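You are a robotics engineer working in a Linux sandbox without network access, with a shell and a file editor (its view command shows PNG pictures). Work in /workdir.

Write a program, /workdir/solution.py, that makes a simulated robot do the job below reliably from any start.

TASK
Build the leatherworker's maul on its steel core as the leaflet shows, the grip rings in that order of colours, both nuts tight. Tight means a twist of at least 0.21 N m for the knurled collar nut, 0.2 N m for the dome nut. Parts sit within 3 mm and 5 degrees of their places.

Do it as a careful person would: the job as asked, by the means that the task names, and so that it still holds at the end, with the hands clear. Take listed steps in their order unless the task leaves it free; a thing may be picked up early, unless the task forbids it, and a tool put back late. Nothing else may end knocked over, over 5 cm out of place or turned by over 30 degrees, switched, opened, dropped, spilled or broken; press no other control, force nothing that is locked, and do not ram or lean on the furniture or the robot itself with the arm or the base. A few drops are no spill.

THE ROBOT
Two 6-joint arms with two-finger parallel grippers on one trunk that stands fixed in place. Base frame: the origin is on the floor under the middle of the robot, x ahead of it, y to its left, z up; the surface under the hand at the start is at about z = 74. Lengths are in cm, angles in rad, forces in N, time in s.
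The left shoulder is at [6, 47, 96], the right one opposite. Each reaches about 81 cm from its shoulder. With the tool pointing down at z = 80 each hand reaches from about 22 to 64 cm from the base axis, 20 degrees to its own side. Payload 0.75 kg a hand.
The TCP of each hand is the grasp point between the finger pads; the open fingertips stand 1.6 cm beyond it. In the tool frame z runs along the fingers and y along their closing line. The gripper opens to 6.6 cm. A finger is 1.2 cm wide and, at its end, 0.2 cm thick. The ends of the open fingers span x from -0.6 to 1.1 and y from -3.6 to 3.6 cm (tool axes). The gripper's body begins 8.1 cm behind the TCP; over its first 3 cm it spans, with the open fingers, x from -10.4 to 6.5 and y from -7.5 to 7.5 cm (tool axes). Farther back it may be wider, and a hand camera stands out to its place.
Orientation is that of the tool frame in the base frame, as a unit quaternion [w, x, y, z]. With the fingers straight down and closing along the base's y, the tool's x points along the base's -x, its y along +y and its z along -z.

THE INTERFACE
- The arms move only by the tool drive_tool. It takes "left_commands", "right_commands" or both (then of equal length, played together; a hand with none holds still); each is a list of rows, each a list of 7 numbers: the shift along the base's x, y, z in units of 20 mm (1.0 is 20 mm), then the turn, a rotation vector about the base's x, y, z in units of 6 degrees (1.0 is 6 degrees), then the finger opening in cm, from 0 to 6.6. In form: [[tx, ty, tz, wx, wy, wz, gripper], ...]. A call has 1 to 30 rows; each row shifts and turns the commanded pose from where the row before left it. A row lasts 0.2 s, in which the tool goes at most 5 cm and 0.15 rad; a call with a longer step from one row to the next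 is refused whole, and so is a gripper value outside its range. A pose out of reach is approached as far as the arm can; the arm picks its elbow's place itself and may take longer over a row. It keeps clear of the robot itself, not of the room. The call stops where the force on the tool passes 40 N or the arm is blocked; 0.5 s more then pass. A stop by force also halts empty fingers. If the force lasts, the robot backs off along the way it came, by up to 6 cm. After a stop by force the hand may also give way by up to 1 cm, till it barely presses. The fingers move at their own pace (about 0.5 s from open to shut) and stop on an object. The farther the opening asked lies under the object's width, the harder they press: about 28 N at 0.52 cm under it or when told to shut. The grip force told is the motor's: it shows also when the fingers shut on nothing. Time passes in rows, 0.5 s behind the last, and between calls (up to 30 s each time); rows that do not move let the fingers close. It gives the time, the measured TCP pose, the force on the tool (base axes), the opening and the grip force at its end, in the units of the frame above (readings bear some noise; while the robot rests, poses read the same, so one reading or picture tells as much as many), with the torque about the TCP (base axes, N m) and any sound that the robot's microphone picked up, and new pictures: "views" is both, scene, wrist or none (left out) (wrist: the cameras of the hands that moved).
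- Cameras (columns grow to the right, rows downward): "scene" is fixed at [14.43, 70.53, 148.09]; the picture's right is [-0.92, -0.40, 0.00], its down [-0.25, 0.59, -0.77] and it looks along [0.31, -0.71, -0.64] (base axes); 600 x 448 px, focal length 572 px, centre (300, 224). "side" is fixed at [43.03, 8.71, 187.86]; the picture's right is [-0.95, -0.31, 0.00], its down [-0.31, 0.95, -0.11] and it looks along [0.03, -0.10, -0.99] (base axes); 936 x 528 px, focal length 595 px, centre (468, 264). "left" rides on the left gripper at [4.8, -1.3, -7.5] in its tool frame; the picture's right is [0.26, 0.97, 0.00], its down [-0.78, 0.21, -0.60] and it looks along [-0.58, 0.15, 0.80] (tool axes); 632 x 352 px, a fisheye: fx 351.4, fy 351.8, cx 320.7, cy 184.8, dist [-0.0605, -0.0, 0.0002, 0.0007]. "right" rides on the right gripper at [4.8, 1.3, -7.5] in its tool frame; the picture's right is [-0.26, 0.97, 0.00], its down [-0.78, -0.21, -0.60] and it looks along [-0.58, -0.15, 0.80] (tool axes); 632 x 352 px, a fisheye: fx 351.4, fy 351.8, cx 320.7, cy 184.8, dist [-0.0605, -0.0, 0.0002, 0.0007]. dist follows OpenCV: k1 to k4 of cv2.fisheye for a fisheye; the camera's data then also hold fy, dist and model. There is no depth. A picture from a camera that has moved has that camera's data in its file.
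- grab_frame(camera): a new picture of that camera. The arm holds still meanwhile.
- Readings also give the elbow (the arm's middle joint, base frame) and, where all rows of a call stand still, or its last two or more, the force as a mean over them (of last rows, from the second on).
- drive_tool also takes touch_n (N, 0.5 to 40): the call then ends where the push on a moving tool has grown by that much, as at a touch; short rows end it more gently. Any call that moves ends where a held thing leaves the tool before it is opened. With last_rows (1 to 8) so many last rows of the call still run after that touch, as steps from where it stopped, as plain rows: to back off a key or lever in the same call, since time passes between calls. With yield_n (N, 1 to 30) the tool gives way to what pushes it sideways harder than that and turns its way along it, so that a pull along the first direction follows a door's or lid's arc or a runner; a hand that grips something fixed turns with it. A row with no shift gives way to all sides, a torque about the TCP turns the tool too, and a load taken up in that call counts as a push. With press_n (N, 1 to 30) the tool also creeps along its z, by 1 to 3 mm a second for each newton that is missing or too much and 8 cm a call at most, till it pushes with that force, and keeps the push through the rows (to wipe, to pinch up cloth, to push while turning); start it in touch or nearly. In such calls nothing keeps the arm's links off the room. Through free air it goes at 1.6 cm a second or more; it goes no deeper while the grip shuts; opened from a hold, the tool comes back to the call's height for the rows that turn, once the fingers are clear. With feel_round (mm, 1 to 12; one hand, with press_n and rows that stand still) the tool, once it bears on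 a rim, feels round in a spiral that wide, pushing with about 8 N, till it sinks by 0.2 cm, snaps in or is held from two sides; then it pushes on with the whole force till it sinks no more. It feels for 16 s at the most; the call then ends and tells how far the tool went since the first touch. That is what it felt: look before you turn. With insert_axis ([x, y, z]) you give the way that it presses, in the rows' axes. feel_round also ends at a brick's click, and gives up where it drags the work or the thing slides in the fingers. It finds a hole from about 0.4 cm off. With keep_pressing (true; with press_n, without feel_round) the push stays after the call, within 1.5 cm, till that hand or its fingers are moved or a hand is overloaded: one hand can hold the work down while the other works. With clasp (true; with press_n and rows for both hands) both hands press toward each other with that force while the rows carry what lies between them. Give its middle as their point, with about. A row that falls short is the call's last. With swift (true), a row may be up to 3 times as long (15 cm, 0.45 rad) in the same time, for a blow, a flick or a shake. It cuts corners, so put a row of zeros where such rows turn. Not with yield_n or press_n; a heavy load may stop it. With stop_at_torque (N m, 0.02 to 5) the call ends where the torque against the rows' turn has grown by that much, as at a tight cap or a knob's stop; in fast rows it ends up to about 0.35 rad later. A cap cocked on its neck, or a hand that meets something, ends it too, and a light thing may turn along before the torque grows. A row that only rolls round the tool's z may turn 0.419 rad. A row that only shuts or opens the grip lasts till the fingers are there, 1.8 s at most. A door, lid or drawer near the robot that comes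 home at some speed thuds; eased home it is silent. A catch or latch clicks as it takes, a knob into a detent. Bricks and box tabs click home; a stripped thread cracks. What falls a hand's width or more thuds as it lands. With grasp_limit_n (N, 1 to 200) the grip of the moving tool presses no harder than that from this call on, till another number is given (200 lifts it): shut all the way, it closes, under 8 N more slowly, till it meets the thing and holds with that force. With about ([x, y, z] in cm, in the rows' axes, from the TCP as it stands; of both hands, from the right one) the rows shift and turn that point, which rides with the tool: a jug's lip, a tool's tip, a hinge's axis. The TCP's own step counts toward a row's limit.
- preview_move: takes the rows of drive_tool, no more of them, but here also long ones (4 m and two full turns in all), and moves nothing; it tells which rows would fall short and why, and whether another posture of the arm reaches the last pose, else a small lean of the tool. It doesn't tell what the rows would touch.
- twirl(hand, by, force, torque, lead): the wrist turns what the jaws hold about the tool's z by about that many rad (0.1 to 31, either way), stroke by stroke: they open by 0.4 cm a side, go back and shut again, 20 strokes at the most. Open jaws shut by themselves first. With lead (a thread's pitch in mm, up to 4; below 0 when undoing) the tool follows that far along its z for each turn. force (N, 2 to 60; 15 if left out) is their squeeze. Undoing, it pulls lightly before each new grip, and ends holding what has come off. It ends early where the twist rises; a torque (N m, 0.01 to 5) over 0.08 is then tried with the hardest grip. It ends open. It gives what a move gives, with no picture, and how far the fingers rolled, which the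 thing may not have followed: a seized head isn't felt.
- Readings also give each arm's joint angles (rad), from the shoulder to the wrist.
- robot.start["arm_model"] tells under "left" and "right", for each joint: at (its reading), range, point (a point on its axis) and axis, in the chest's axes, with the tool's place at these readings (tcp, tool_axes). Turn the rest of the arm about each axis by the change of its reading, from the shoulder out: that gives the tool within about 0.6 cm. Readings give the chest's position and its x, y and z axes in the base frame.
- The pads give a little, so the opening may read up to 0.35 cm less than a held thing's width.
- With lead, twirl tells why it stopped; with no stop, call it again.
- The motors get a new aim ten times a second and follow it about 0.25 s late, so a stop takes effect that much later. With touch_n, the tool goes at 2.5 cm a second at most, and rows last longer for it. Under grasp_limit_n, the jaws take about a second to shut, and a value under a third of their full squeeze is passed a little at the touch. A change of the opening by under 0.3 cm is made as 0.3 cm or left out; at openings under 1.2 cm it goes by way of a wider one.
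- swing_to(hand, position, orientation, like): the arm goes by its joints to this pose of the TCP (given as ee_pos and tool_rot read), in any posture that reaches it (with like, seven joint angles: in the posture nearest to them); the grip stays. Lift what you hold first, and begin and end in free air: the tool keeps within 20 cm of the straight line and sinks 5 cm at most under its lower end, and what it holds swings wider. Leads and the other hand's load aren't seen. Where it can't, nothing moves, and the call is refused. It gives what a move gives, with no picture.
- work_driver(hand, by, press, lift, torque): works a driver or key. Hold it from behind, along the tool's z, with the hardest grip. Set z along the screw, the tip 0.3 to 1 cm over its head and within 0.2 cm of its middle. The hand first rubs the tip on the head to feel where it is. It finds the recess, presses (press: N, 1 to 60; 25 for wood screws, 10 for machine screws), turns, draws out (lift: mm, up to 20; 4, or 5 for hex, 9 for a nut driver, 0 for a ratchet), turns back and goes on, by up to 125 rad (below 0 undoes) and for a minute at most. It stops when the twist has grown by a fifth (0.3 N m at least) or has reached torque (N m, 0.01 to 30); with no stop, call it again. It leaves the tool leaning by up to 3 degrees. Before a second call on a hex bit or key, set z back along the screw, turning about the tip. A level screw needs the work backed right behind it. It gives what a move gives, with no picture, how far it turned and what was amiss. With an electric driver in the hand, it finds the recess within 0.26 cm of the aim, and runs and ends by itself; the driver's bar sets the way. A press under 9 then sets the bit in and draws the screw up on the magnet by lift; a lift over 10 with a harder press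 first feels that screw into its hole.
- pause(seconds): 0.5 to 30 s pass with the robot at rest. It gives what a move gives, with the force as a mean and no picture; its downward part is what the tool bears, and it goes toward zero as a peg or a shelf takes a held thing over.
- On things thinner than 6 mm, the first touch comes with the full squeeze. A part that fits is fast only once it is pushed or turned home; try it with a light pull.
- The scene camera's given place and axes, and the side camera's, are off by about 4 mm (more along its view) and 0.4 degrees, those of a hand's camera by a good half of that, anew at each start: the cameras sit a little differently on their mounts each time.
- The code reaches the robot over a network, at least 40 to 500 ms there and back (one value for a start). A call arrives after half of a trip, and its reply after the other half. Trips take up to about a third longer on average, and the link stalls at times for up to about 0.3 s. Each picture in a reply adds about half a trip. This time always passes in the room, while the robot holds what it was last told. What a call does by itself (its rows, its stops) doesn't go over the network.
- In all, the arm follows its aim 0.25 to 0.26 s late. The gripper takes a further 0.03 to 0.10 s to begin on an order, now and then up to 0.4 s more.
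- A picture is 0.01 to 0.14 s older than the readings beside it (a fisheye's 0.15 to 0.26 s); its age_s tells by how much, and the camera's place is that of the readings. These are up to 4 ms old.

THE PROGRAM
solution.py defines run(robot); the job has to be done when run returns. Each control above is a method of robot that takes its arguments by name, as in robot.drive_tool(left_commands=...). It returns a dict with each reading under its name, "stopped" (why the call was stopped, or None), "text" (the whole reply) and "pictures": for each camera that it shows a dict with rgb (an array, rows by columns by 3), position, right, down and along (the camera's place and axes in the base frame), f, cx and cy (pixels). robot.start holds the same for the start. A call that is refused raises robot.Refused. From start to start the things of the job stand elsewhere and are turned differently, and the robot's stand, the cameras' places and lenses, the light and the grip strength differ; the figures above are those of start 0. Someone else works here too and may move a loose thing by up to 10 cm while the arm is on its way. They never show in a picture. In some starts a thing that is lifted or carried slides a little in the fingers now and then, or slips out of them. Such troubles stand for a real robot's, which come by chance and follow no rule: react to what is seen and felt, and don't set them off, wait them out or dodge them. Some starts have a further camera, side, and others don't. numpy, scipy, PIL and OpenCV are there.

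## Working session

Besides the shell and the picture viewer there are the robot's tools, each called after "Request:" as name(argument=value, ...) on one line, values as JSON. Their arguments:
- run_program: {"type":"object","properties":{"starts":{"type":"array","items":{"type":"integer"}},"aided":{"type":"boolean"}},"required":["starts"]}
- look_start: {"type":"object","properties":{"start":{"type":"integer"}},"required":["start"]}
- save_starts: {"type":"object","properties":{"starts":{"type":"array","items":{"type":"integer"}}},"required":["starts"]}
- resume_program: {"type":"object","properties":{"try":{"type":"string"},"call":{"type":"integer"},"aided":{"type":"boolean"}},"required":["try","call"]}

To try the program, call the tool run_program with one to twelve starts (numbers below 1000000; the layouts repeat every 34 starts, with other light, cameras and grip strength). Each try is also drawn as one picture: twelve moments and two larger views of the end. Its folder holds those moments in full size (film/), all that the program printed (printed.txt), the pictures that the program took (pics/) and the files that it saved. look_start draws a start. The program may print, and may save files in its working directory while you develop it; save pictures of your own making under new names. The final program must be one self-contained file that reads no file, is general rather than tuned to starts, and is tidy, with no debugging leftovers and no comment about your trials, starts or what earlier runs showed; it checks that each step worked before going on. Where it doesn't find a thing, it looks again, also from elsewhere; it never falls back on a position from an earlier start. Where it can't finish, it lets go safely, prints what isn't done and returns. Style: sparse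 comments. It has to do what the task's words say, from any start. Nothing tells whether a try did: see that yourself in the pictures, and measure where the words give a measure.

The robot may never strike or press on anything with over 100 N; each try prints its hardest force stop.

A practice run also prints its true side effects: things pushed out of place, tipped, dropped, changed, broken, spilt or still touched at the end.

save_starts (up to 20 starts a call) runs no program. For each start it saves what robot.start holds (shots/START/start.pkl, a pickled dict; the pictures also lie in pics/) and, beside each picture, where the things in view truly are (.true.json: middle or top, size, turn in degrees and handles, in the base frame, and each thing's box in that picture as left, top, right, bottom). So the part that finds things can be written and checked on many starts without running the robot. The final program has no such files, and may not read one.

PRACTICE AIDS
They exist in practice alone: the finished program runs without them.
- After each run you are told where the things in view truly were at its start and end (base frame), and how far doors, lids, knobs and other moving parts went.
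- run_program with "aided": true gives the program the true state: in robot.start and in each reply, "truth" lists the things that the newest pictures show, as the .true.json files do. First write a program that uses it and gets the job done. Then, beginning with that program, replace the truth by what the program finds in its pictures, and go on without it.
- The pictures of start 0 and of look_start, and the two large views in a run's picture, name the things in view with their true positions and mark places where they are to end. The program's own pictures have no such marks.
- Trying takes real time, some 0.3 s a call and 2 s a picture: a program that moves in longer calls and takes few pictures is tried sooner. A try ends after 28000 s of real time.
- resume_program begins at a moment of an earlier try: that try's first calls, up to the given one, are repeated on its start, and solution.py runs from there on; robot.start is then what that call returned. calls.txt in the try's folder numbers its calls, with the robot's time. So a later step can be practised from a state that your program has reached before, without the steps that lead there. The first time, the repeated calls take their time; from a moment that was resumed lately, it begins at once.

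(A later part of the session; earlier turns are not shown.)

```bash
cd /workdir; wc -l src/*.py; cat src/job.py
```

```text
  220 src/arm.py
  512 src/job.py
  111 src/kin.py
  328 src/plan.py
  269 src/vis.py
  304 src/world.py
 1744 total


SURVEY = [((24, 40, 100), 0, -5), ((40, 42, 101), -25, -15), ((52, 40, 101), -75, 0), ((38, 22, 102), 5, -12),
          ((33, 7, 101), -10, 0), ((24, 18, 98), -50, 10), ((30, 14, 92), 35, 5), ((31, 33, 90), -35, 20)]
RINGS = [KINDS[colour + " ring"] for colour in "black brown beige red beige red beige brown black".split()]
ORDER = [HEAD, PLATE, COLLAR, *RINGS, KINDS["pommel"], DOME]
TWIST, PAD_FRICTION, CREEP = 0.29, 0.0052, 0.0067


class Job:
    def __init__(self, robot):
        self.robot, self.world = robot, World()
        self.arms = [Arm(robot, "left"), Arm(robot, "right")]
        self.stands = {name: Stand() for name in ("scene", "side") if name in robot.start["pictures"]}
        self.planner = self.builder = None
        self.todo, self.offered, self.twist = list(ORDER), False, 0.0

    def picture(self, name, mount):
        return View(self.robot.grab_frame(camera=name)["pictures"][name], mount)

    def look(self, arm):
        return self.picture(arm.name, arm)

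    def go(self, arm, q, **options):
        """Take the hand to these joint positions by a free way."""
        path = [q]
        if self.planner:
            path = Room(self.world).route(arm, q, max(arm.width, arm.grip), arm.held and arm.held.solid())
        stopped = arm.follow(path, **options)
        if stopped:
            raise Mishap(f"the {arm.name} arm was stopped: {stopped}")

    def line(self, arm, p, R, pace=0.5, **options):
        """Move the tool straight to a pose. Gives why it stopped, or None."""
        p0, R0 = arm.pose()
        turn, path, q = rotvec(R @ R0.T), [], arm.q
        for t in np.linspace(0, 1, int(max(np.linalg.norm(p - p0) / 1.2, np.linalg.norm(turn) / 0.06)) + 2)[1:]:
            q = arm.solve(p0 + t * (p - p0), rot(t * turn) @ R0, q)
            if q is None:
                raise Mishap(f"a place is out of the {arm.name} arm's reach")
            path.append(q)
        return arm.follow(path, pace, **options)

    def shift(self, arm, d, **options):
        p, R = arm.pose()
        return self.line(arm, p + d, R, **options)

    def park(self, arm):
        home = arm.solve(np.array([22, 52 * arm.side, 104.0]), tool(0, 0))
        if abs(arm.q - home).max() > 0.1:
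            self.go(arm, home)

    def clear_for(self, arm):
        self.park(self.arms[arm is self.arms[0]])

    def survey(self):
        for arm in self.arms:
            self.park(arm)
        views = [self.picture(name, stand) for name, stand in self.stands.items()]
        for arm in self.arms:
            self.clear_for(arm)
            for (x, y, z), yaw, tilt in SURVEY:
                R = tool(np.radians(yaw * arm.side), np.radians(tilt))
                self.go(arm, arm.solve(np.array([x, y * arm.side, z], float), R), still=2)
                views.append(self.look(arm))
            if not self.planner and not arm.find_pads(views[-len(SURVEY):]):
                raise Trouble(f"the {arm.name} hand's fingertips aren't found in its pictures")
        return views

    def get_bearings(self):
        """Find board, core, leaflet and parts, and with them the errors of the arms and cameras."""
        world = self.world
        for arm in self.arms:
            p, R = arm.pose()
            self.go(arm, arm.solve(np.r_[p[:2], max(p[2], 104)], R))
            self.park(arm)
        world.views = self.survey()
        world.calibrate(self.arms)
        world.find_core()
        world.find_leaflet()
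        self.planner = Planner(world, self.arms)
        arm = self.builder = self.planner.builder
        self.clear_for(arm)
        for yaw, tilt in ((0.7, 45), (0.2, 30), (-0.2, 50), (-0.7, 35)):
            p, R = self.planner.on_core(Grip(PLATE, np.radians(tilt)), CORE_TOP + 1, yaw)
            q = arm.solve(p - 5 * unit(R[:, 2] * [1, 1, 0]), R)
            if strain(q) < 2:
                self.go(arm, q, still=2)
                view = self.look(arm)
                world.views.append(view)
                for span in (0.4, 0.15):
                    good = world.sight_core(view, span)
                    world.sight_board(view, 25 * span)
                    world.adjust(rounds=2)
                log("tipview", good, world.core.points(CORE_TOP * UP), view.wobble.x * 100)
                show(view, "tip")
        keep("survey", self)
        world.take_stock(world.views, self.todo)
        log("core", world.core.x[:3], np.degrees(world.core.x[3:]), world.leaflet, [a.pad_shift for a in self.arms])
        world.views = []

    def search(self):
        """Look over the whole table anew, and from closer by if the next part isn't seen."""
        world, kind = self.world, self.todo[0]
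        views = self.survey()
        world.take_stock(views, self.todo)
        for x in (34, 50, 66):
            if not any(part.kind is kind for part in world.parts):
                for y in (-50, -30, -10, 10, 30):
                    arm, P = self.arms[y < 0], np.array([x, y, BOARD])
                    stances = self.planner.stances(arm, P, (24, 32))
                    if stances:
                        self.clear_for(arm)
                        self.go(arm, min(stances, key=first)[1], still=2)
                        views.append(self.look(arm))
                world.take_stock(views, self.todo)

    def locate(self, arm, part, near):
        """A close look at a part; more of them, from other sides, unless it plainly stands as thought."""
        kind, views = part.kind, []
        stances = self.planner.stances(arm, part.centre, np.array([15, 19, 24, 30, 36]) + kind.half)
        if not stances:
            raise Mishap(f"the {kind.name} can't be looked at")
        arm.grip = OPEN
        for count in (1, 2, 3):
            def cost(stance):
                sight = unit(stance[2] - part.centre)
                apart = min([np.linalg.norm(sight - unit(v.cam.c - part.centre)) for v in views], default=1)
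                return stance[0] + 0.4 * abs(stance[1] - near).max() - 4 * min(apart, 0.55)
            self.go(arm, min(stances, key=cost)[1], still=2)
            views.append(self.look(arm))
            if count == 1 and part.axis[2] > 0.995 and (kind is not DOME or part.sure):
                fit = self.world.refind(part, views[0])
                log("locate", kind.name, arm.name, fit.centre - part.centre, fit.score, fit.seen)
                show(views[0], "pick", fit)
                if fit.score > 0.42:
                    break
            elif count > 1:
                fit, rests = fit_part(views, kind, part.centre, part.axis), self.world.identify(part.centre, views, [kind])
                log("  free", fit.axis, fit.score)
                fit = max(rests + [fit], key=lambda f: f.score / (1 if f in rests else 1.1 + (f.axis[2] > 0.97)))
                log("identify", kind.name, arm.name, fit.centre, fit.axis, fit.scores, [(f.axis.round(1).tolist(), float(round(f.score, 2))) for f in rests])
                for v in views:
                    show(v, "ident", fit)
                if fit.score > 0.5 or fit.score < 0.2:
                    break
        if fit.score < 0.3:
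            self.world.parts.remove(part)
            raise Mishap(f"the {kind.name} isn't where it was")
        part.centre, part.axis, part.sure = fit.centre, fit.axis, True

    def hover(self, arm, p, R):
        self.go(arm, arm.solve(p + 3.5 * UP, R, arm.solve(p, R)), still=2)

    def pick(self, arm, part, grip, frame):
        p, R = grip.on(part.centre, frame)
        arm.grip = grip.width
        self.hover(arm, p, R)
        stopped = self.line(arm, p + 0.4 * UP, R, touch_n=TOUCH)
        arm.settle(p, R, (0.12, 0.12, 0.1), 0.03, 6, touch_n=TOUCH)
        miss = arm.pose()[0] - p
        log(" at", stopped, miss, arm.force, np.degrees(grip.tilt), grip.centre @ grip.R.T, arm.q)
        if np.linalg.norm(miss / [0.6, 0.6, 0.45]) > 1:
            raise Mishap(f"the fingers don't get round the {part.kind.name}")
        arm.set_grip(0)
        log(" width", arm.width, arm.pose()[0] - p, arm.squeeze)
        if abs(arm.misfit(part.kind)) > 0.35:
            raise Mishap(f"the {part.kind.name} isn't between the fingers")
        self.world.parts.remove(part)
        arm.held, grip.centre[1] = grip, 0
        self.line(arm, p + 3.5 * UP, R, still=2)
        self.inspect(arm, self.look(arm))

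    def inspect(self, arm, view):
        """Measure how the part sits in the fingers, where it may have slid."""
        held, kind, (p, R) = arm.held, arm.held.kind, arm.pose()
        if abs(arm.misfit(kind)) > 0.8:
            raise Mishap(f"the {kind.name} has slipped out")
        centre, best = p + R @ held.centre, None
        for reach, turn in ((9, 0), (36, 0), (36, 0.25), (36, -0.25), (45, 0.5), (45, -0.5))[:2 if kind is DOME else None]:
            axis = R @ ry(turn) @ held.axis
            start = slide(view, kind, centre, axis, reach)
            fit = fit_part([view], kind, start, axis, 3 * np.eye(3), 0.03 if kind is DOME else 0.1, anchor=centre)
            if not best or fit.score > max(best.score + (0.12 if turn else 0.04), 0.42 if turn else 0.3):
                best = fit
            if best.score > 0.85 * held.score:
                break
        show(view, "held", best)
        log(" held", ((best.centre - p) @ R - held.centre) @ held.R.T, np.degrees(np.cross(held.axis, best.axis @ R)), best.score, best.seen, arm.width, reach, turn)
        if best.score < 0.12:
            raise Mishap(f"the {kind.name} isn't seen in the fingers")
        if best.score > 0.3:
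            held.centre, held.axis, held.score = (best.centre - p) @ R, best.axis @ R, best.score

    def seat_of(self, kind):
        return self.world.seat + sum(2 * other.half for other in self.todo[:self.todo.index(kind)])

    def set_down(self, arm):
        kind = arm.held.kind
        put = self.planner.puts(arm, arm.held, self.seat_of(kind)) or self.planner.puts(arm, arm.held, None)
        if not put:
            raise Trouble(f"there is no place to set the {kind.name} down")
        part, frame = put
        self.hover(arm, *arm.held.on(part.centre, frame))
        self.inspect(arm, self.look(arm))
        p, R = arm.held.on(part.centre + 0.08 * UP, frame)
        stopped = self.line(arm, p + 0.3 * UP, R, touch_n=TOUCH)
        arm.settle(p, R, (0.5, 0.5, 0.08), 0.05, 4, touch_n=TOUCH)
        log(" put", part.centre, stopped, arm.pose()[0] - p, arm.force)
        if arm.pose()[0][2] > p[2] + 0.5:
            raise Mishap(f"something lies under the {kind.name}")
        self.release(arm)
        self.shift(arm, 3.5 * UP)
        self.world.parts.append(part)
        part.sure = True
        return part

    def release(self, arm):
        held, arm.held = arm.held, None
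        arm.set_grip(max(min(arm.width + 1.3, OPEN), 2 * held.kind.radius + 0.9))

    def take(self, parts, direct=True):
        """Pick up the handiest of these parts. Gives the arm, and whether the part can go on the core as it is held."""
        seen_by = None
        for _ in range(5):
            choices = [(*self.planner.step(part, self.seat_of(part.kind), direct), part) for part in parts]
            cost, arm, grip, frame, ready, part = min(choices, key=first)
            log("fetch", part.kind.name, part.centre, part.axis, arm and arm.name, ready, cost, self.builder.reply["clock"])
            if seen_by == (arm, part):
                self.pick(arm, part, grip, frame)
                return arm, ready
            if not arm and seen_by and seen_by[1] is part:
                break
            eye = arm or min(self.arms, key=lambda a: np.linalg.norm(a.shoulder - part.centre))
            self.clear_for(eye)
            self.locate(eye, part, eye.solve(*grip.on(part.centre, frame)) if arm else eye.q)
            seen_by = eye, part
        return None, False

    def fetch(self, kind):
        """Get a part into the builder's hand; one that it can't take as it lies is first set down for it."""
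        for _ in range(6):
            parts = [part for part in self.world.parts if part.kind is kind]
            if not parts:
                raise Mishap(f"no {kind.name} is found")
            arm, ready = self.take(parts)
            if ready:
                return
            if not arm:
                near = [other for other in self.world.parts
                        if other.kind is not kind and np.linalg.norm(other.centre - parts[0].centre) < 9]
                arm = near and self.take(near, False)[0]
            if not arm:
                raise Mishap(f"no hand can get at the {kind.name}")
            self.set_down(arm)
        raise Mishap(f"the {kind.name} doesn't come to lie well")

    def make_room(self, again):
        """Move away first what the growing maul would put out of reach."""
        world = self.world
        if again:
            self.search()
        for part in [part for part in world.parts if np.linalg.norm(part.centre - world.core.x[:3]) < 16]:
            loose, count = world.parts, len(ORDER) - 1 - ORDER[::-1].index(part.kind)
            world.parts = [other for other in loose if other.kind in ORDER[count:]]
            world.build_up(ORDER[:count])
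            later = self.planner.step(part, world.seat)[0]
            world.parts = loose
            world.build_up([])
            if count and later > 2 * EASY and self.planner.step(part, self.seat_of(part.kind), False)[0] < later - 1:
                arm = self.take([part], False)[0]
                if arm:
                    self.set_down(arm)

    def sight_tip(self, views):
        """The core has some play in its socket: find anew how it leans."""
        core = self.world.core
        core.guess, core.spread = core.x.copy(), np.array([0.02, 0.02, 1e-3, 0.004, 0.004, 1e-4])
        before = core.points(CORE_TOP * UP)
        for span in (0.35, 0.12):
            good = [self.world.sight_core(view, span, max(self.world.seat + 0.2, CORE_TOP - 7)) for view in views]
            self.world.adjust(views, 2)
        log(" tip", np.array(good), core.points(CORE_TOP * UP), (core.points(CORE_TOP * UP) - before) @ rz(self.planner.bearing))

    def held_foot(self, arm):
        """The middle of the held part's lower face, from the core's foot."""
        p, R = arm.pose()
        foot = p + R @ (arm.held.centre - arm.held.kind.half * arm.held.axis)
        return (foot - self.world.core.x[:3]) @ rot(self.world.core.x[3:])

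    def sink(self, end):
        """Lower the held part by the shoulder alone, which keeps it over the tip."""
        arm = self.builder
        for _ in range(9):
            log("  sink", (self.held_foot(arm) - CORE_TOP * UP) @ rz(self.planner.bearing), arm.force @ rz(self.planner.bearing))
            if self.held_foot(arm)[2] < end or arm.force[2] > BEARING:
                break
            arm.nudge(np.array([0, 0.25 / -jacobian(arm.q)[2, 1], 0, 0, 0, 0]), touch_n=TOUCH)

    def engage(self, yaw):
        """Bring the held part's bore over the core's tip."""
        arm, held, planner = self.builder, self.builder.held, self.planner
        over = arm.solve(*planner.on_core(held, CORE_TOP + 1.5, yaw))
        sides = [arm.solve(*planner.on_core(held, CORE_TOP + 2.2, yaw + turn), over) for turn in (-0.7, 0.7)] + [over]
        self.go(arm, min(sides, key=lambda q: strain(q) + (0 if q is None else 2 * (q is over) + 0.2 * abs(q - arm.q).max())), still=2)
        views = [self.look(arm)]
        self.inspect(arm, views[0])
        for offset in ((0, 0), (0.14, 0), (-0.14, 0), (0, 0.12), (0, -0.12), (0.28, 0), (-0.28, 0), (0, 0)):
            self.line(arm, *planner.on_core(held, CORE_TOP + 1.1, yaw), pace=0.8, still=2)
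            views[1:] = [self.look(arm)]
            self.inspect(arm, views[1])
            self.sight_tip(views)
            p, R = planner.on_core(held, CORE_TOP + 0.5, yaw)
            ok = arm.settle(p + rz(planner.bearing + yaw) @ [*offset, 0], R, (0.04, 0.04, 0.22), 0.015)
            log(" over", ok, offset, np.degrees(yaw), arm.q)
            self.offered = True
            self.sink(CORE_TOP - 0.7)
            self.inspect(arm, self.look(arm))
            at = self.held_foot(arm) - CORE_TOP * UP
            log(" in", at, arm.force)
            if at[2] < (-0.13 if held.kind is DOME else -0.4) and np.linalg.norm(at[:2]) < 0.65:
                return
            self.shift(arm, 1.2 * UP)
        raise Mishap(f"the {held.kind.name} doesn't go onto the core")

    def lower(self, yaw, end):
        """Slide the held part down the core, with a little shift if it catches."""
        arm, held = self.builder, self.builder.held
        for offset in ((0, 0, 0), (0.15, 0, 0), (-0.15, 0, 0), (0, 0.15, 0), (0, -0.15, 0)):
            start = self.held_foot(arm)[2]
            for foot in np.linspace(start, end + 0.5, int((start - end) / 5) + 2)[1:]:
                p, R = self.planner.on_core(held, foot, yaw)
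                stopped = self.line(arm, p + offset, R, touch_n=25)
                log(" down", foot, stopped, arm.pose()[0] - p, arm.force)
                if stopped or arm.pose()[0][2] > p[2] + 1:
                    break
            self.inspect(arm, self.look(arm))
            if self.held_foot(arm)[2] < end + 1.2:
                arm.settle(*self.planner.on_core(held, end + 0.15, yaw), (0.15, 0.15, 0.12), 0.04, 4, touch_n=TOUCH)
            log(" end", self.held_foot(arm) - end * UP, arm.force)
            if self.held_foot(arm)[2] < end + 0.6:
                return
            self.shift(arm, 0.6 * UP)
        raise Mishap(f"the {held.kind.name} doesn't slide down the core")

    def start_nut(self, yaw):
        """Turn the held nut until its thread has caught."""
        arm, held = self.builder, self.builder.held
        yaws = yaw - np.radians(np.arange(0, 76, 7.5))
        path = self.planner.arc(held, self.held_foot(arm)[2], yaws, arm.q, held.kind.pitch)
        stopped = arm.follow(list(takewhile(lambda q: strain(q) < 1, path[1:])), free=False)
        log(" start", len(path), stopped, self.held_foot(arm), arm.force, arm.torque)
        if self.held_foot(arm)[2] > CORE_TOP - 0.05:
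            raise Mishap(f"the {held.kind.name}'s thread doesn't catch")

    def back_off(self, arm):
        self.shift(arm, UP - 4.5 * unit(arm.pose()[1][:, 2] * [1, 1, 0]), still=2)

    def foot_of(self, kind, foot, view):
        """How high up the core a part is seen that is thought to stand about so high, and how well."""
        core, fits = self.world.core, []
        axis = rot(core.x[3:])[:, 2]
        for height in foot + np.array([0, -0.2, 0.2]):
            centre = core.points((height + kind.half) * UP)
            fits.append(fit_part([view], kind, centre, axis, np.diag([8, 8, 0.3]), 0.002, (7, 5, 3, 2, 1.5)))
        fit = max(fits, key=lambda f: f.score + 0.03 * (f is fits[0]))
        show(view, "seat", fit)
        log(" foot", kind.name, foot, fit.centre - core.points((foot + kind.half) * UP), fit.score, fit.seen)
        return (fit.centre - core.x[:3]) @ axis - kind.half, fit.score

    def find_on_core(self, kind, low, high, here=False):
        """The height between these two at which a part is seen on the core, from up to three sides; else None."""
        arm, planner = self.builder, self.planner
        for yaw in [None] * here + [0.6, -0.6, 0]:
            if yaw is not None:
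                p, R = planner.on_core(Grip(kind, np.radians(55)), high, yaw)
                q = arm.solve(p + 1.5 * UP - 6 * unit(R[:, 2] * [1, 1, 0]), R)
                if q is None:
                    continue
                arm.grip = OPEN
                self.go(arm, q, still=2)
            view = self.look(arm)
            heights = np.linspace(low, high, int((high - low) / 0.45) + 1)
            foot, score = max((self.foot_of(kind, height, view) for height in heights), key=lambda f: f[1])
            if score > 0.25 and low - 0.25 < foot < high + 0.25:
                return foot
        return None

    def tighten(self, kind, foot):
        """Turn a nut down stroke by stroke, then on until its twist is reckoned to be enough.

        On its seat the nut follows the fingers until they slide, and then creeps on with each stroke.
        """
        arm, planner, seat = self.builder, self.planner, self.world.seat
        grip, yaws, q = planner.sweep(kind, foot, seat)
        log("sweep", np.degrees(grip.tilt), np.degrees(yaws[[0, -1]]))
        p, R = planner.on_core(grip, foot, yaws[0])
        arm.grip = grip.width
        self.go(arm, arm.solve(p - 4 * R[:, 2], R, q))
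        self.line(arm, p, R, still=2)
        idle, lift = [], 0.0
        for k in range(int((9 / kind.pitch + 30) / (yaws[0] - yaws[-1]))):
            if not self.twist:
                seen, score = self.foot_of(kind, foot, self.look(arm))
                foot += 0.3 * np.clip(seen - foot, -0.2, 0.2) * (score > 0.25)
            height = max(foot, seat) + lift
            ok = arm.settle(*planner.on_core(grip, height, yaws[0]), (0.1, 0.1, 0.1), 0.04, 4)
            start = planner.yaw_of(arm)
            arm.set_grip(0)
            log(k, "foot", foot, ok, "w", arm.width, arm.squeeze, arm.pose()[0] - planner.on_core(grip, height, yaws[0])[0], arm.reply["clock"])
            if abs(arm.misfit(kind)) > 0.25:
                lift = np.clip(lift + 0.1 * np.sign(arm.misfit(kind)), -0.4, 0.4)
                arm.set_grip(grip.width)
                continue
            stopped = arm.follow(planner.arc(grip, height, yaws, arm.q, kind.pitch * (foot > seat))[1:], 1.5, free=False)
            turn = start - planner.yaw_of(arm)
            foot -= kind.pitch * turn / (2 * np.pi)
            felt = arm.torque[2] - np.median(idle) if idle else 0
            if foot > seat + 0.15:
                idle.append(arm.torque[2])
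            elif self.twist or felt > 0.09 or foot < seat - 0.1:
                self.twist = max(self.twist + CREEP * turn, PAD_FRICTION * kind.radius * arm.squeeze)
                foot = seat
            log("    ", stopped, np.degrees(turn), arm.force, arm.torque, "felt", felt, "twist", self.twist, arm.width, sounds(arm))
            arm.set_grip(grip.width)
            if self.twist >= TWIST:
                return self.back_off(arm)
            back = yaws[yaws > planner.yaw_of(arm) + 0.05][::-1]
            if arm.follow(planner.arc(grip, max(foot, seat) + lift, back, arm.q), 2, still=2):
                raise Mishap(f"the hand catches on the {kind.name}")
        raise Mishap(f"the {kind.name} doesn't come tight")

    def mount(self, again):
        """Put the next part on the core. After a mishap it may be there already."""
        arm, kind, seat = self.builder, self.todo[0], self.world.seat
        end = {COLLAR: SHANK_TOP - 0.1, DOME: CORE_TOP - 0.25}.get(kind, seat)
        foot = self.find_on_core(kind, seat, end) if self.offered else None
        if foot is None:
            if again:
                self.search()
            self.fetch(kind)
            yaw = self.planner.heading(arm.held, Room(self.world), end)[1]
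            if yaw is None:
                raise Mishap(f"the {kind.name} can't be put on as it is held")
            self.engage(yaw)
            self.start_nut(yaw) if kind is DOME else self.lower(yaw, end)
            self.release(arm)
            self.back_off(arm)
            foot = self.find_on_core(kind, end, end, True)
        if foot is not None and kind.pitch:
            self.tighten(kind, foot)
            foot = self.find_on_core(kind, seat, seat, True)
            self.twist *= foot is not None
        if foot is None:
            raise Mishap(f"the {kind.name} isn't seen in its place")

    def recover(self):
        """Free the hands after a mishap."""
        for arm in self.arms:
            p = arm.pose()[0]
            at_core = np.linalg.norm((p - self.world.core.x[:3])[:2]) < 4 and p[2] < BOARD + CORE_TOP + 7
            holds = arm.held and abs(arm.misfit(arm.held.kind)) < 0.8
            if holds and not (at_core and self.held_foot(arm)[2] < CORE_TOP - 0.13):
                self.shift(arm, 2 * UP)
                self.set_down(arm)
            elif at_core or p[2] < BOARD + 7:
                arm.held = None
                arm.set_grip(max(arm.grip, arm.width + 1.2))
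                self.back_off(arm) if at_core else self.shift(arm, 4 * UP)
            arm.held, arm.grip = None, OPEN

    def persist(self, action):
        for attempt in range(6):
            try:
                if attempt:
                    self.recover()
                return action(attempt > 0)
            except Mishap as mishap:
                log("MISHAP", traceback.format_exc(limit=-2))
                reason = mishap
        raise reason

    def build(self):
        self.persist(self.make_room)
        for count in range(1, len(ORDER) + 1):
            self.offered, self.twist = False, 0.0
            self.persist(self.mount)
            self.world.build_up(ORDER[:count])
            self.todo = ORDER[count:]
        for arm in self.arms:
            self.park(arm)

    def let_go(self):
        """Leave the hands empty and clear of the work, as far as they can be."""
        for action in (self.recover, lambda: [self.park(arm) for arm in self.arms]) if self.planner else ():
            try:
                action()
            except (Trouble, self.robot.Refused) as trouble:
                print(f"While letting go: {trouble}.")


def run(robot):
    job = Job(robot)
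    try:
        job.get_bearings()
        job.build()
    except (Trouble, robot.Refused) as trouble:
        log(traceback.format_exc())
        job.let_go()
        print(f"Stopped: {trouble}. Not done: {', '.join(kind.name for kind in job.todo) or 'parking the hands'}.")
    else:
        print("The maul is built and both nuts are tight.")
```

```bash
cd /workdir; cat src/arm.py; cat tmp/hook.py; cat tmp/exp10.py; cat tmp/mk.sh
```

```text
class Trouble(Exception):
    """Something that ends the job."""


class Mishap(Trouble):
    """Something that another attempt may mend."""


def jacobian(q):
    """Joint axes and, for each, the TCP's motion per radian."""
    A = rz(q[0]) @ ry(q[1])
    B = A @ ry(q[2])
    C = B @ rz(q[3]) @ ry(q[4])
    elbow = A @ [ELBOW_OFFSET, 0, UPPER]
    wrist = elbow + B[:, 2] * FOREARM
    axes = np.array([UP, A[:, 1], A[:, 1], B[:, 2], C[:, 1], C[:, 2]])
    points = np.array([0 * UP, 0 * UP, elbow, wrist, wrist, wrist])
    return np.vstack([np.cross(axes, wrist + C[:, 2] * HAND - points).T, axes.T])


def gravity(q):
    """Rough weight torque on the shoulder and the elbow, N m."""
    upper = ELBOW_OFFSET * np.cos(q[1]) + UPPER * np.sin(q[1])
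    fore = FOREARM * np.sin(q[1] + q[2])
    hand = (ry(q[1] + q[2]) @ rz(q[3]) @ ry(q[4]))[0, 2]
    elbow = 0.75 * fore / 2 + 0.85 * (fore + 9 * hand)
    return 0.0981 * np.array([0, elbow + 2.1 * upper, elbow, 0, 0, 0])


TOUCH, BEARING = 18, 7
PACE = np.array([0.1, 0.1, 0.12, 0.25, 0.2, 0.25])


class Arm:
    """One arm, driven in joint space against its dead bands.

    calib holds what the pictures tell of its errors: joint offsets, base shift, hand shift, camera turn.
    The servo model (dead band of each joint, band and sag per N m, place of the commanded pose) is a Kalman filter.
    """

    def __init__(self, robot, name):
        self.robot, self.name = robot, name
        self.side = 1 if name == "left" else -1
        self.signs = np.array([-self.side, 1, 1, -self.side, 1, -self.side])
        self.shoulder = np.round(robot.start["chest position"], 1) + robot.start["arm_model"][name]["point"][1]
        self.calib = Block(np.zeros(15), [0.02] * 3 + [0.05] * 3 + [0.6] * 6 + [0.005] * 3)
        self.pad_shift, self.grip, self.held, self.white = np.zeros(3), OPEN, None, WHITE
        self.read(robot.start)
        self.aim = self.read_pose
        self.q_aim, self.heading = self.q.copy(), np.zeros(6)
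        self.servo = np.array([3, 10, 8, 4, 4.5, 3.5, 1.4, 3.4, 2.4]) * 1e-3
        self.cov = np.diag(np.r_[[0.8] * 3, [0.02] * 3, np.array([1.5, 3, 3, 1.5, 1.5, 2, 0.5, 0.7, 0.7]) * 1e-3] ** 2)

    def read(self, reply):
        w, x, y, z = reply[self.name + "_tool_rot"]
        self.read_pose = np.array(reply[self.name + "_ee_pos"]), Rotation.from_quat([x, y, z, w]).as_matrix()
        self.q = np.delete(reply[self.name + "_joint angles"], 2) * self.signs
        self.width, self.force = reply[self.name + "_width"], np.array(reply[self.name + "_force"])
        self.torque, self.squeeze = np.array(reply[self.name + "_wrist_torque"]), reply[self.name + "_finger_force"]
        self.reply = reply

    def misfit(self, kind):
        """How much wider the fingers stand than they do round such a part."""
        return self.width + 0.12 - 2 * kind.radius

    def correction(self, q, calib):
        """The turn and shift that take what is read to ride on the hand to where it truly is."""
        p0, R0 = fk(self.shoulder, q)
        p1, R1 = fk(self.shoulder + calib[6:9], q + calib[:6])
        turn = R1 @ R0.T
        return turn, p1 + R1 @ calib[9:12] - turn @ p0

    def pose(self):
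        turn, shift = self.correction(self.q, self.calib.x)
        R = turn @ self.read_pose[1]
        return turn @ self.read_pose[0] + shift + R @ self.pad_shift, R

    def forward(self, q):
        p, R = fk(self.shoulder + self.calib.x[6:9], q + self.calib.x[:6])
        return p + R @ (self.calib.x[9:12] + self.pad_shift), R

    def solve(self, p, R, near=None):
        q = ik(self.shoulder + self.calib.x[6:9], p - R @ (self.calib.x[9:12] + self.pad_shift), R, near)
        if q is None:
            return None
        q = q - self.calib.x[:6]
        return q if (q > LOW).all() and (q < HIGH).all() else None

    def lag_terms(self, q, heading):
        g = gravity(q)
        terms = np.zeros((6, 9))
        terms[:, :6] = -np.diag(heading)
        terms[1, 6], terms[1, 7], terms[2, 8] = -heading[1] * abs(g[1]), g[1], g[2]
        return terms

    def lead(self, q, heading):
        """The joint command that brings the joints to q when they last moved that way."""
        return q - self.lag_terms(q, heading) @ self.servo

    def learn(self, moved):
        J = jacobian(self.q_aim)
        J[3:] = self.aim[1].T @ J[3:]
        terms = self.lag_terms(self.q, self.heading)
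        error = self.q - self.q_aim - terms @ self.servo
        self.cov += np.diag(np.r_[[0.01] * 3, [2e-4] * 3, [5e-5] * 9] ** 2)
        if not moved.any():
            return
        H = np.c_[np.linalg.pinv(J, 1e-4), terms][moved]
        S = H @ self.cov @ H.T + np.eye(moved.sum()) * 0.003 ** 2
        error = error[moved]
        S *= max(1, error @ np.linalg.solve(S, error) / (4 * moved.sum()))
        gain = self.cov @ H.T @ np.linalg.inv(S)
        self.cov -= gain @ H @ self.cov
        x = gain @ error
        self.servo += x[6:]
        self.set_aim(self.aim[0] + x[:3], self.aim[1] @ rot(x[3:6]))

    def set_aim(self, p, R):
        q = ik(self.shoulder, p, R, self.q_aim)
        self.aim, self.q_aim = (p, R), self.q_aim if q is None else q

    def send(self, commands, free=True, still=1, **options):
        """Play joint commands as rows. Gives why the call stopped, or None."""
        rows, (p, R), q = [], self.aim, self.q_aim
        for q in commands:
            (p0, R0), (p, R) = (p, R), fk(self.shoulder, q)
            shift, turn = p - p0, rotvec(R @ R0.T)
            count = int(max(np.linalg.norm(shift) / 4.5, np.linalg.norm(turn) / 0.145)) + 1
            rows += [[*(shift / 2 / count), *(np.degrees(turn) / 6 / count), self.grip]] * count
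        rows += [[0] * 6 + [self.grip]] * still
        before = self.q
        for k in range(0, len(rows), 30):
            part = [[float(v) for v in row] for row in rows[k:k + 30]]
            self.read(self.robot.drive_tool(**{self.name + "_commands": part}, **options))
            if self.reply["stopped"]:
                self.q_aim = self.q
                self.set_aim(*self.read_pose)
                self.cov[:6], self.cov[:, :6] = 0, 0
                self.cov[:6, :6] = np.diag([0.5] * 3 + [0.015] * 3) ** 2
                return self.reply["stopped"]
        self.aim, self.q_aim = (p, R), q
        if free:
            self.learn(self.driven & (abs(self.q - before) > 0.004))
        return None

    def follow(self, path, pace=1.0, **options):
        """Go through these joint positions, leading each joint by its dead band."""
        commands, q, run = [], self.q, np.zeros(6)
        for goal in path:
            distance = np.linalg.norm(fk(0, goal)[0] - fk(0, q)[0])
            count = int(max(abs((goal - q) / PACE).max(), distance / 3.5) / pace) + 1
            step = (goal - q) / count
            for k in range(count):
                heading = np.where(abs(step) > 3e-4, np.sign(step), self.heading)
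                run = np.where(heading == self.heading, run, 0) + abs(step)
                self.heading = heading
                commands.append(self.lead(q + step * (k + 1), heading))
            q = goal
        self.driven = run > 0.012
        return self.send(commands, **options)

    def nudge(self, dq, **options):
        """Turn the joints by a little; those asked for next to nothing stay stuck where they are."""
        active = abs(dq) > 5e-4
        self.heading = np.where(active, np.sign(dq), self.heading)
        onward, anew = self.q_aim + dq, self.lead(self.q + dq, 0.75 * self.heading)
        goal = np.where((onward - anew) * self.heading > 0, onward, anew)
        self.driven = active
        return self.send([np.where(active, goal, self.q_aim)], **options)

    def settle(self, p, R, tolerance=(0.1, 0.1, 0.1), angle=0.02, tries=8, **options):
        """Creep up on a pose until it is met within the tolerances."""
        scale = np.r_[tolerance, [angle] * 3]
        for k in range(tries + 1):
            at, axes = self.pose()
            error = np.r_[p - at, rotvec(R @ axes.T)] / scale
            if max(np.linalg.norm(error[:2]), abs(error[2]), np.linalg.norm(error[3:])) < 1:
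                return True
            if k == tries or options and self.force[2] > BEARING:
                break
            J = jacobian(self.q) / scale[:, None]
            cost = np.diag([150, 250, 200, 40, 40, 40]) * 0.5
            dq = np.linalg.lstsq(np.vstack([J, cost]), np.r_[error, np.zeros(6)], rcond=None)[0]
            if self.nudge(dq, **options):
                break
        return False

    def set_grip(self, width, **options):
        self.grip = float(np.clip(width, 0, OPEN))
        return self.send([], free=False, **options)

    def camera(self, told, q, calib):
        turn, shift = self.correction(q, calib)
        return turn @ told.R @ rot(calib[12:]), turn @ told.c + shift

    def find_pads(self, views):
        """The fingertips' true place before the camera, from their corners in pictures of the open hand."""
        light, cam = np.exp(np.max([v.light for v in views], 0)), views[-1].cam
        p, R = self.pose()
        corners = p + ([0.9, 0, 1.42] + np.outer([-0.5, 0.5], [0, self.width, 0])) @ R.T
        steps, seen = np.arange(-48, 48, 0.25), []
        for corner, uv in zip(corners, cam.project(corners)):
            down, inward = cam.project(corner + 0.1 * np.array([R[:, 0], unit(corners.mean(0) - corner)])) - uv
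            patch = uv + np.stack(np.meshgrid(steps, steps), -1)
            shade = sample(light, patch)
            dark = shade < np.percentile(shade, 4) + 0.2
            label = cv2.connectedComponents(dark.astype(np.uint8))[1]
            finger = patch[label == np.bincount(label[dark]).argmax()]
            ahead = finger @ unit(unit(down) + 0.5 * unit(inward))
            seen.append(finger[ahead > ahead.max() - 0.5].mean(0))
        shift = np.zeros(3)
        for _ in range(3):
            A = slopes(cam, np.repeat(corners + shift, 2, 0), np.tile(np.eye(2), (2, 1)))
            miss = (seen - cam.project(corners + shift)).ravel()
            shift += np.linalg.lstsq(A, miss, rcond=None)[0]
        found = abs(miss).max() < 6 and np.linalg.norm(shift) < 1.8
        self.pad_shift = self.pad_shift + found * shift @ R
        return found


import pickle, traceback
np.set_printoptions(precision=2, suppress=True, linewidth=200)
LOGF = []
def log(*a):
    if not LOGF: LOGF.extend([open('log.txt', 'w'), 0])
    print(*[round(float(x), 2) if isinstance(x, (float, np.floating)) else np.array(x) if isinstance(x, list) and x and isinstance(x[0], float) else x for x in a], file=LOGF[0], flush=True)
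def show(view, tag, *fits):
    log_n = LOGF[1] = LOGF[1] + 1
    im = cv2.resize(view.rgb[:, :, ::-1], None, fx=2, fy=2, interpolation=cv2.INTER_CUBIC)
    def dots(uv, col):
        for u in uv:
            if abs(u).max() < 3000: cv2.circle(im, tuple(((u + .5) * 32 - 8).astype(int).tolist()), 16, col, -1, cv2.LINE_AA, 4)
    for f in fits: dots(view.cam.project(outline(view.cam, f.kind, f.centre, f.axis)[0]), (0, 255, 0))
    for m, (l, uv, n, s) in view.sightings.items(): dots(view.cam.project(m.points(l)), (0, 0, 255))
    cv2.imwrite('d%03d_%s.jpg' % (log_n, tag), im, [1, 85])
    log('   [%d]' % log_n)
    pickle.dump(dict(n=log_n, tag=tag, grab=view.grab, truth=view.truth, R=view.cam.R, c=view.cam.c, white=view.white, pose=view.pose, fits=[(f.kind.name, f.centre, f.axis, f.score) for f in fits]), open('shown.pkl', 'ab'))
GRABS = [0]
import os, re, time
def sounds(arm): return [l for l in arm.reply['text'].split('\n') if re.search('sound|heard|microph', l.lower())]
def keep(tag, job):
    pickle.dump({'start': job.robot.start, 'shots': [(getattr(v.mount, 'name', 'scene' if v.size[0] == 600 else 'side'), v.q, dict(v.told.pic, rgb=v.rgb)) for v in job.world.views]}, open(tag + '.pkl', 'wb'))
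def _picture(self, name, mount):
    r = self.robot.grab_frame(camera=name); v = View(r['pictures'][name], mount)
    T = v.truth = r.get('truth'); GRABS[0] += 1; v.grab = GRABS[0]; v.white = mount.white; v.pose = mount.pose() if name in ('left', 'right') else None
    if T and self.planner and name in ('left', 'right'):
        T = T.get('things', T) if isinstance(T, dict) else T
        p = mount.pose()[0]
        try:
            T = [t for t in T if 'centre' in t and 'board' not in t['name']]
            log('      T', p, [(t['name'].split()[-1], t['centre'], t.get('tilt'), t.get('yaw')) for t in sorted(T, key=lambda t: np.linalg.norm(p - t['centre']))[:2]])
        except Exception as e: log('      T?', str(T)[:300])
    return v
Job.picture = _picture

_run = run
def run(robot):
    log(os.getcwd(), time.ctime())
    try: _run(robot)
    except Exception: log(traceback.format_exc()); print('CRASH')
    log('END', time.ctime(), time.process_time())
#!/bin/bash
cd /workdir; cat src/kin.py src/vis.py src/arm.py src/world.py src/plan.py src/job.py tmp/hook.py "$@" > solution.py; python3 -m py_compile solution.py && wc -l solution.py
```

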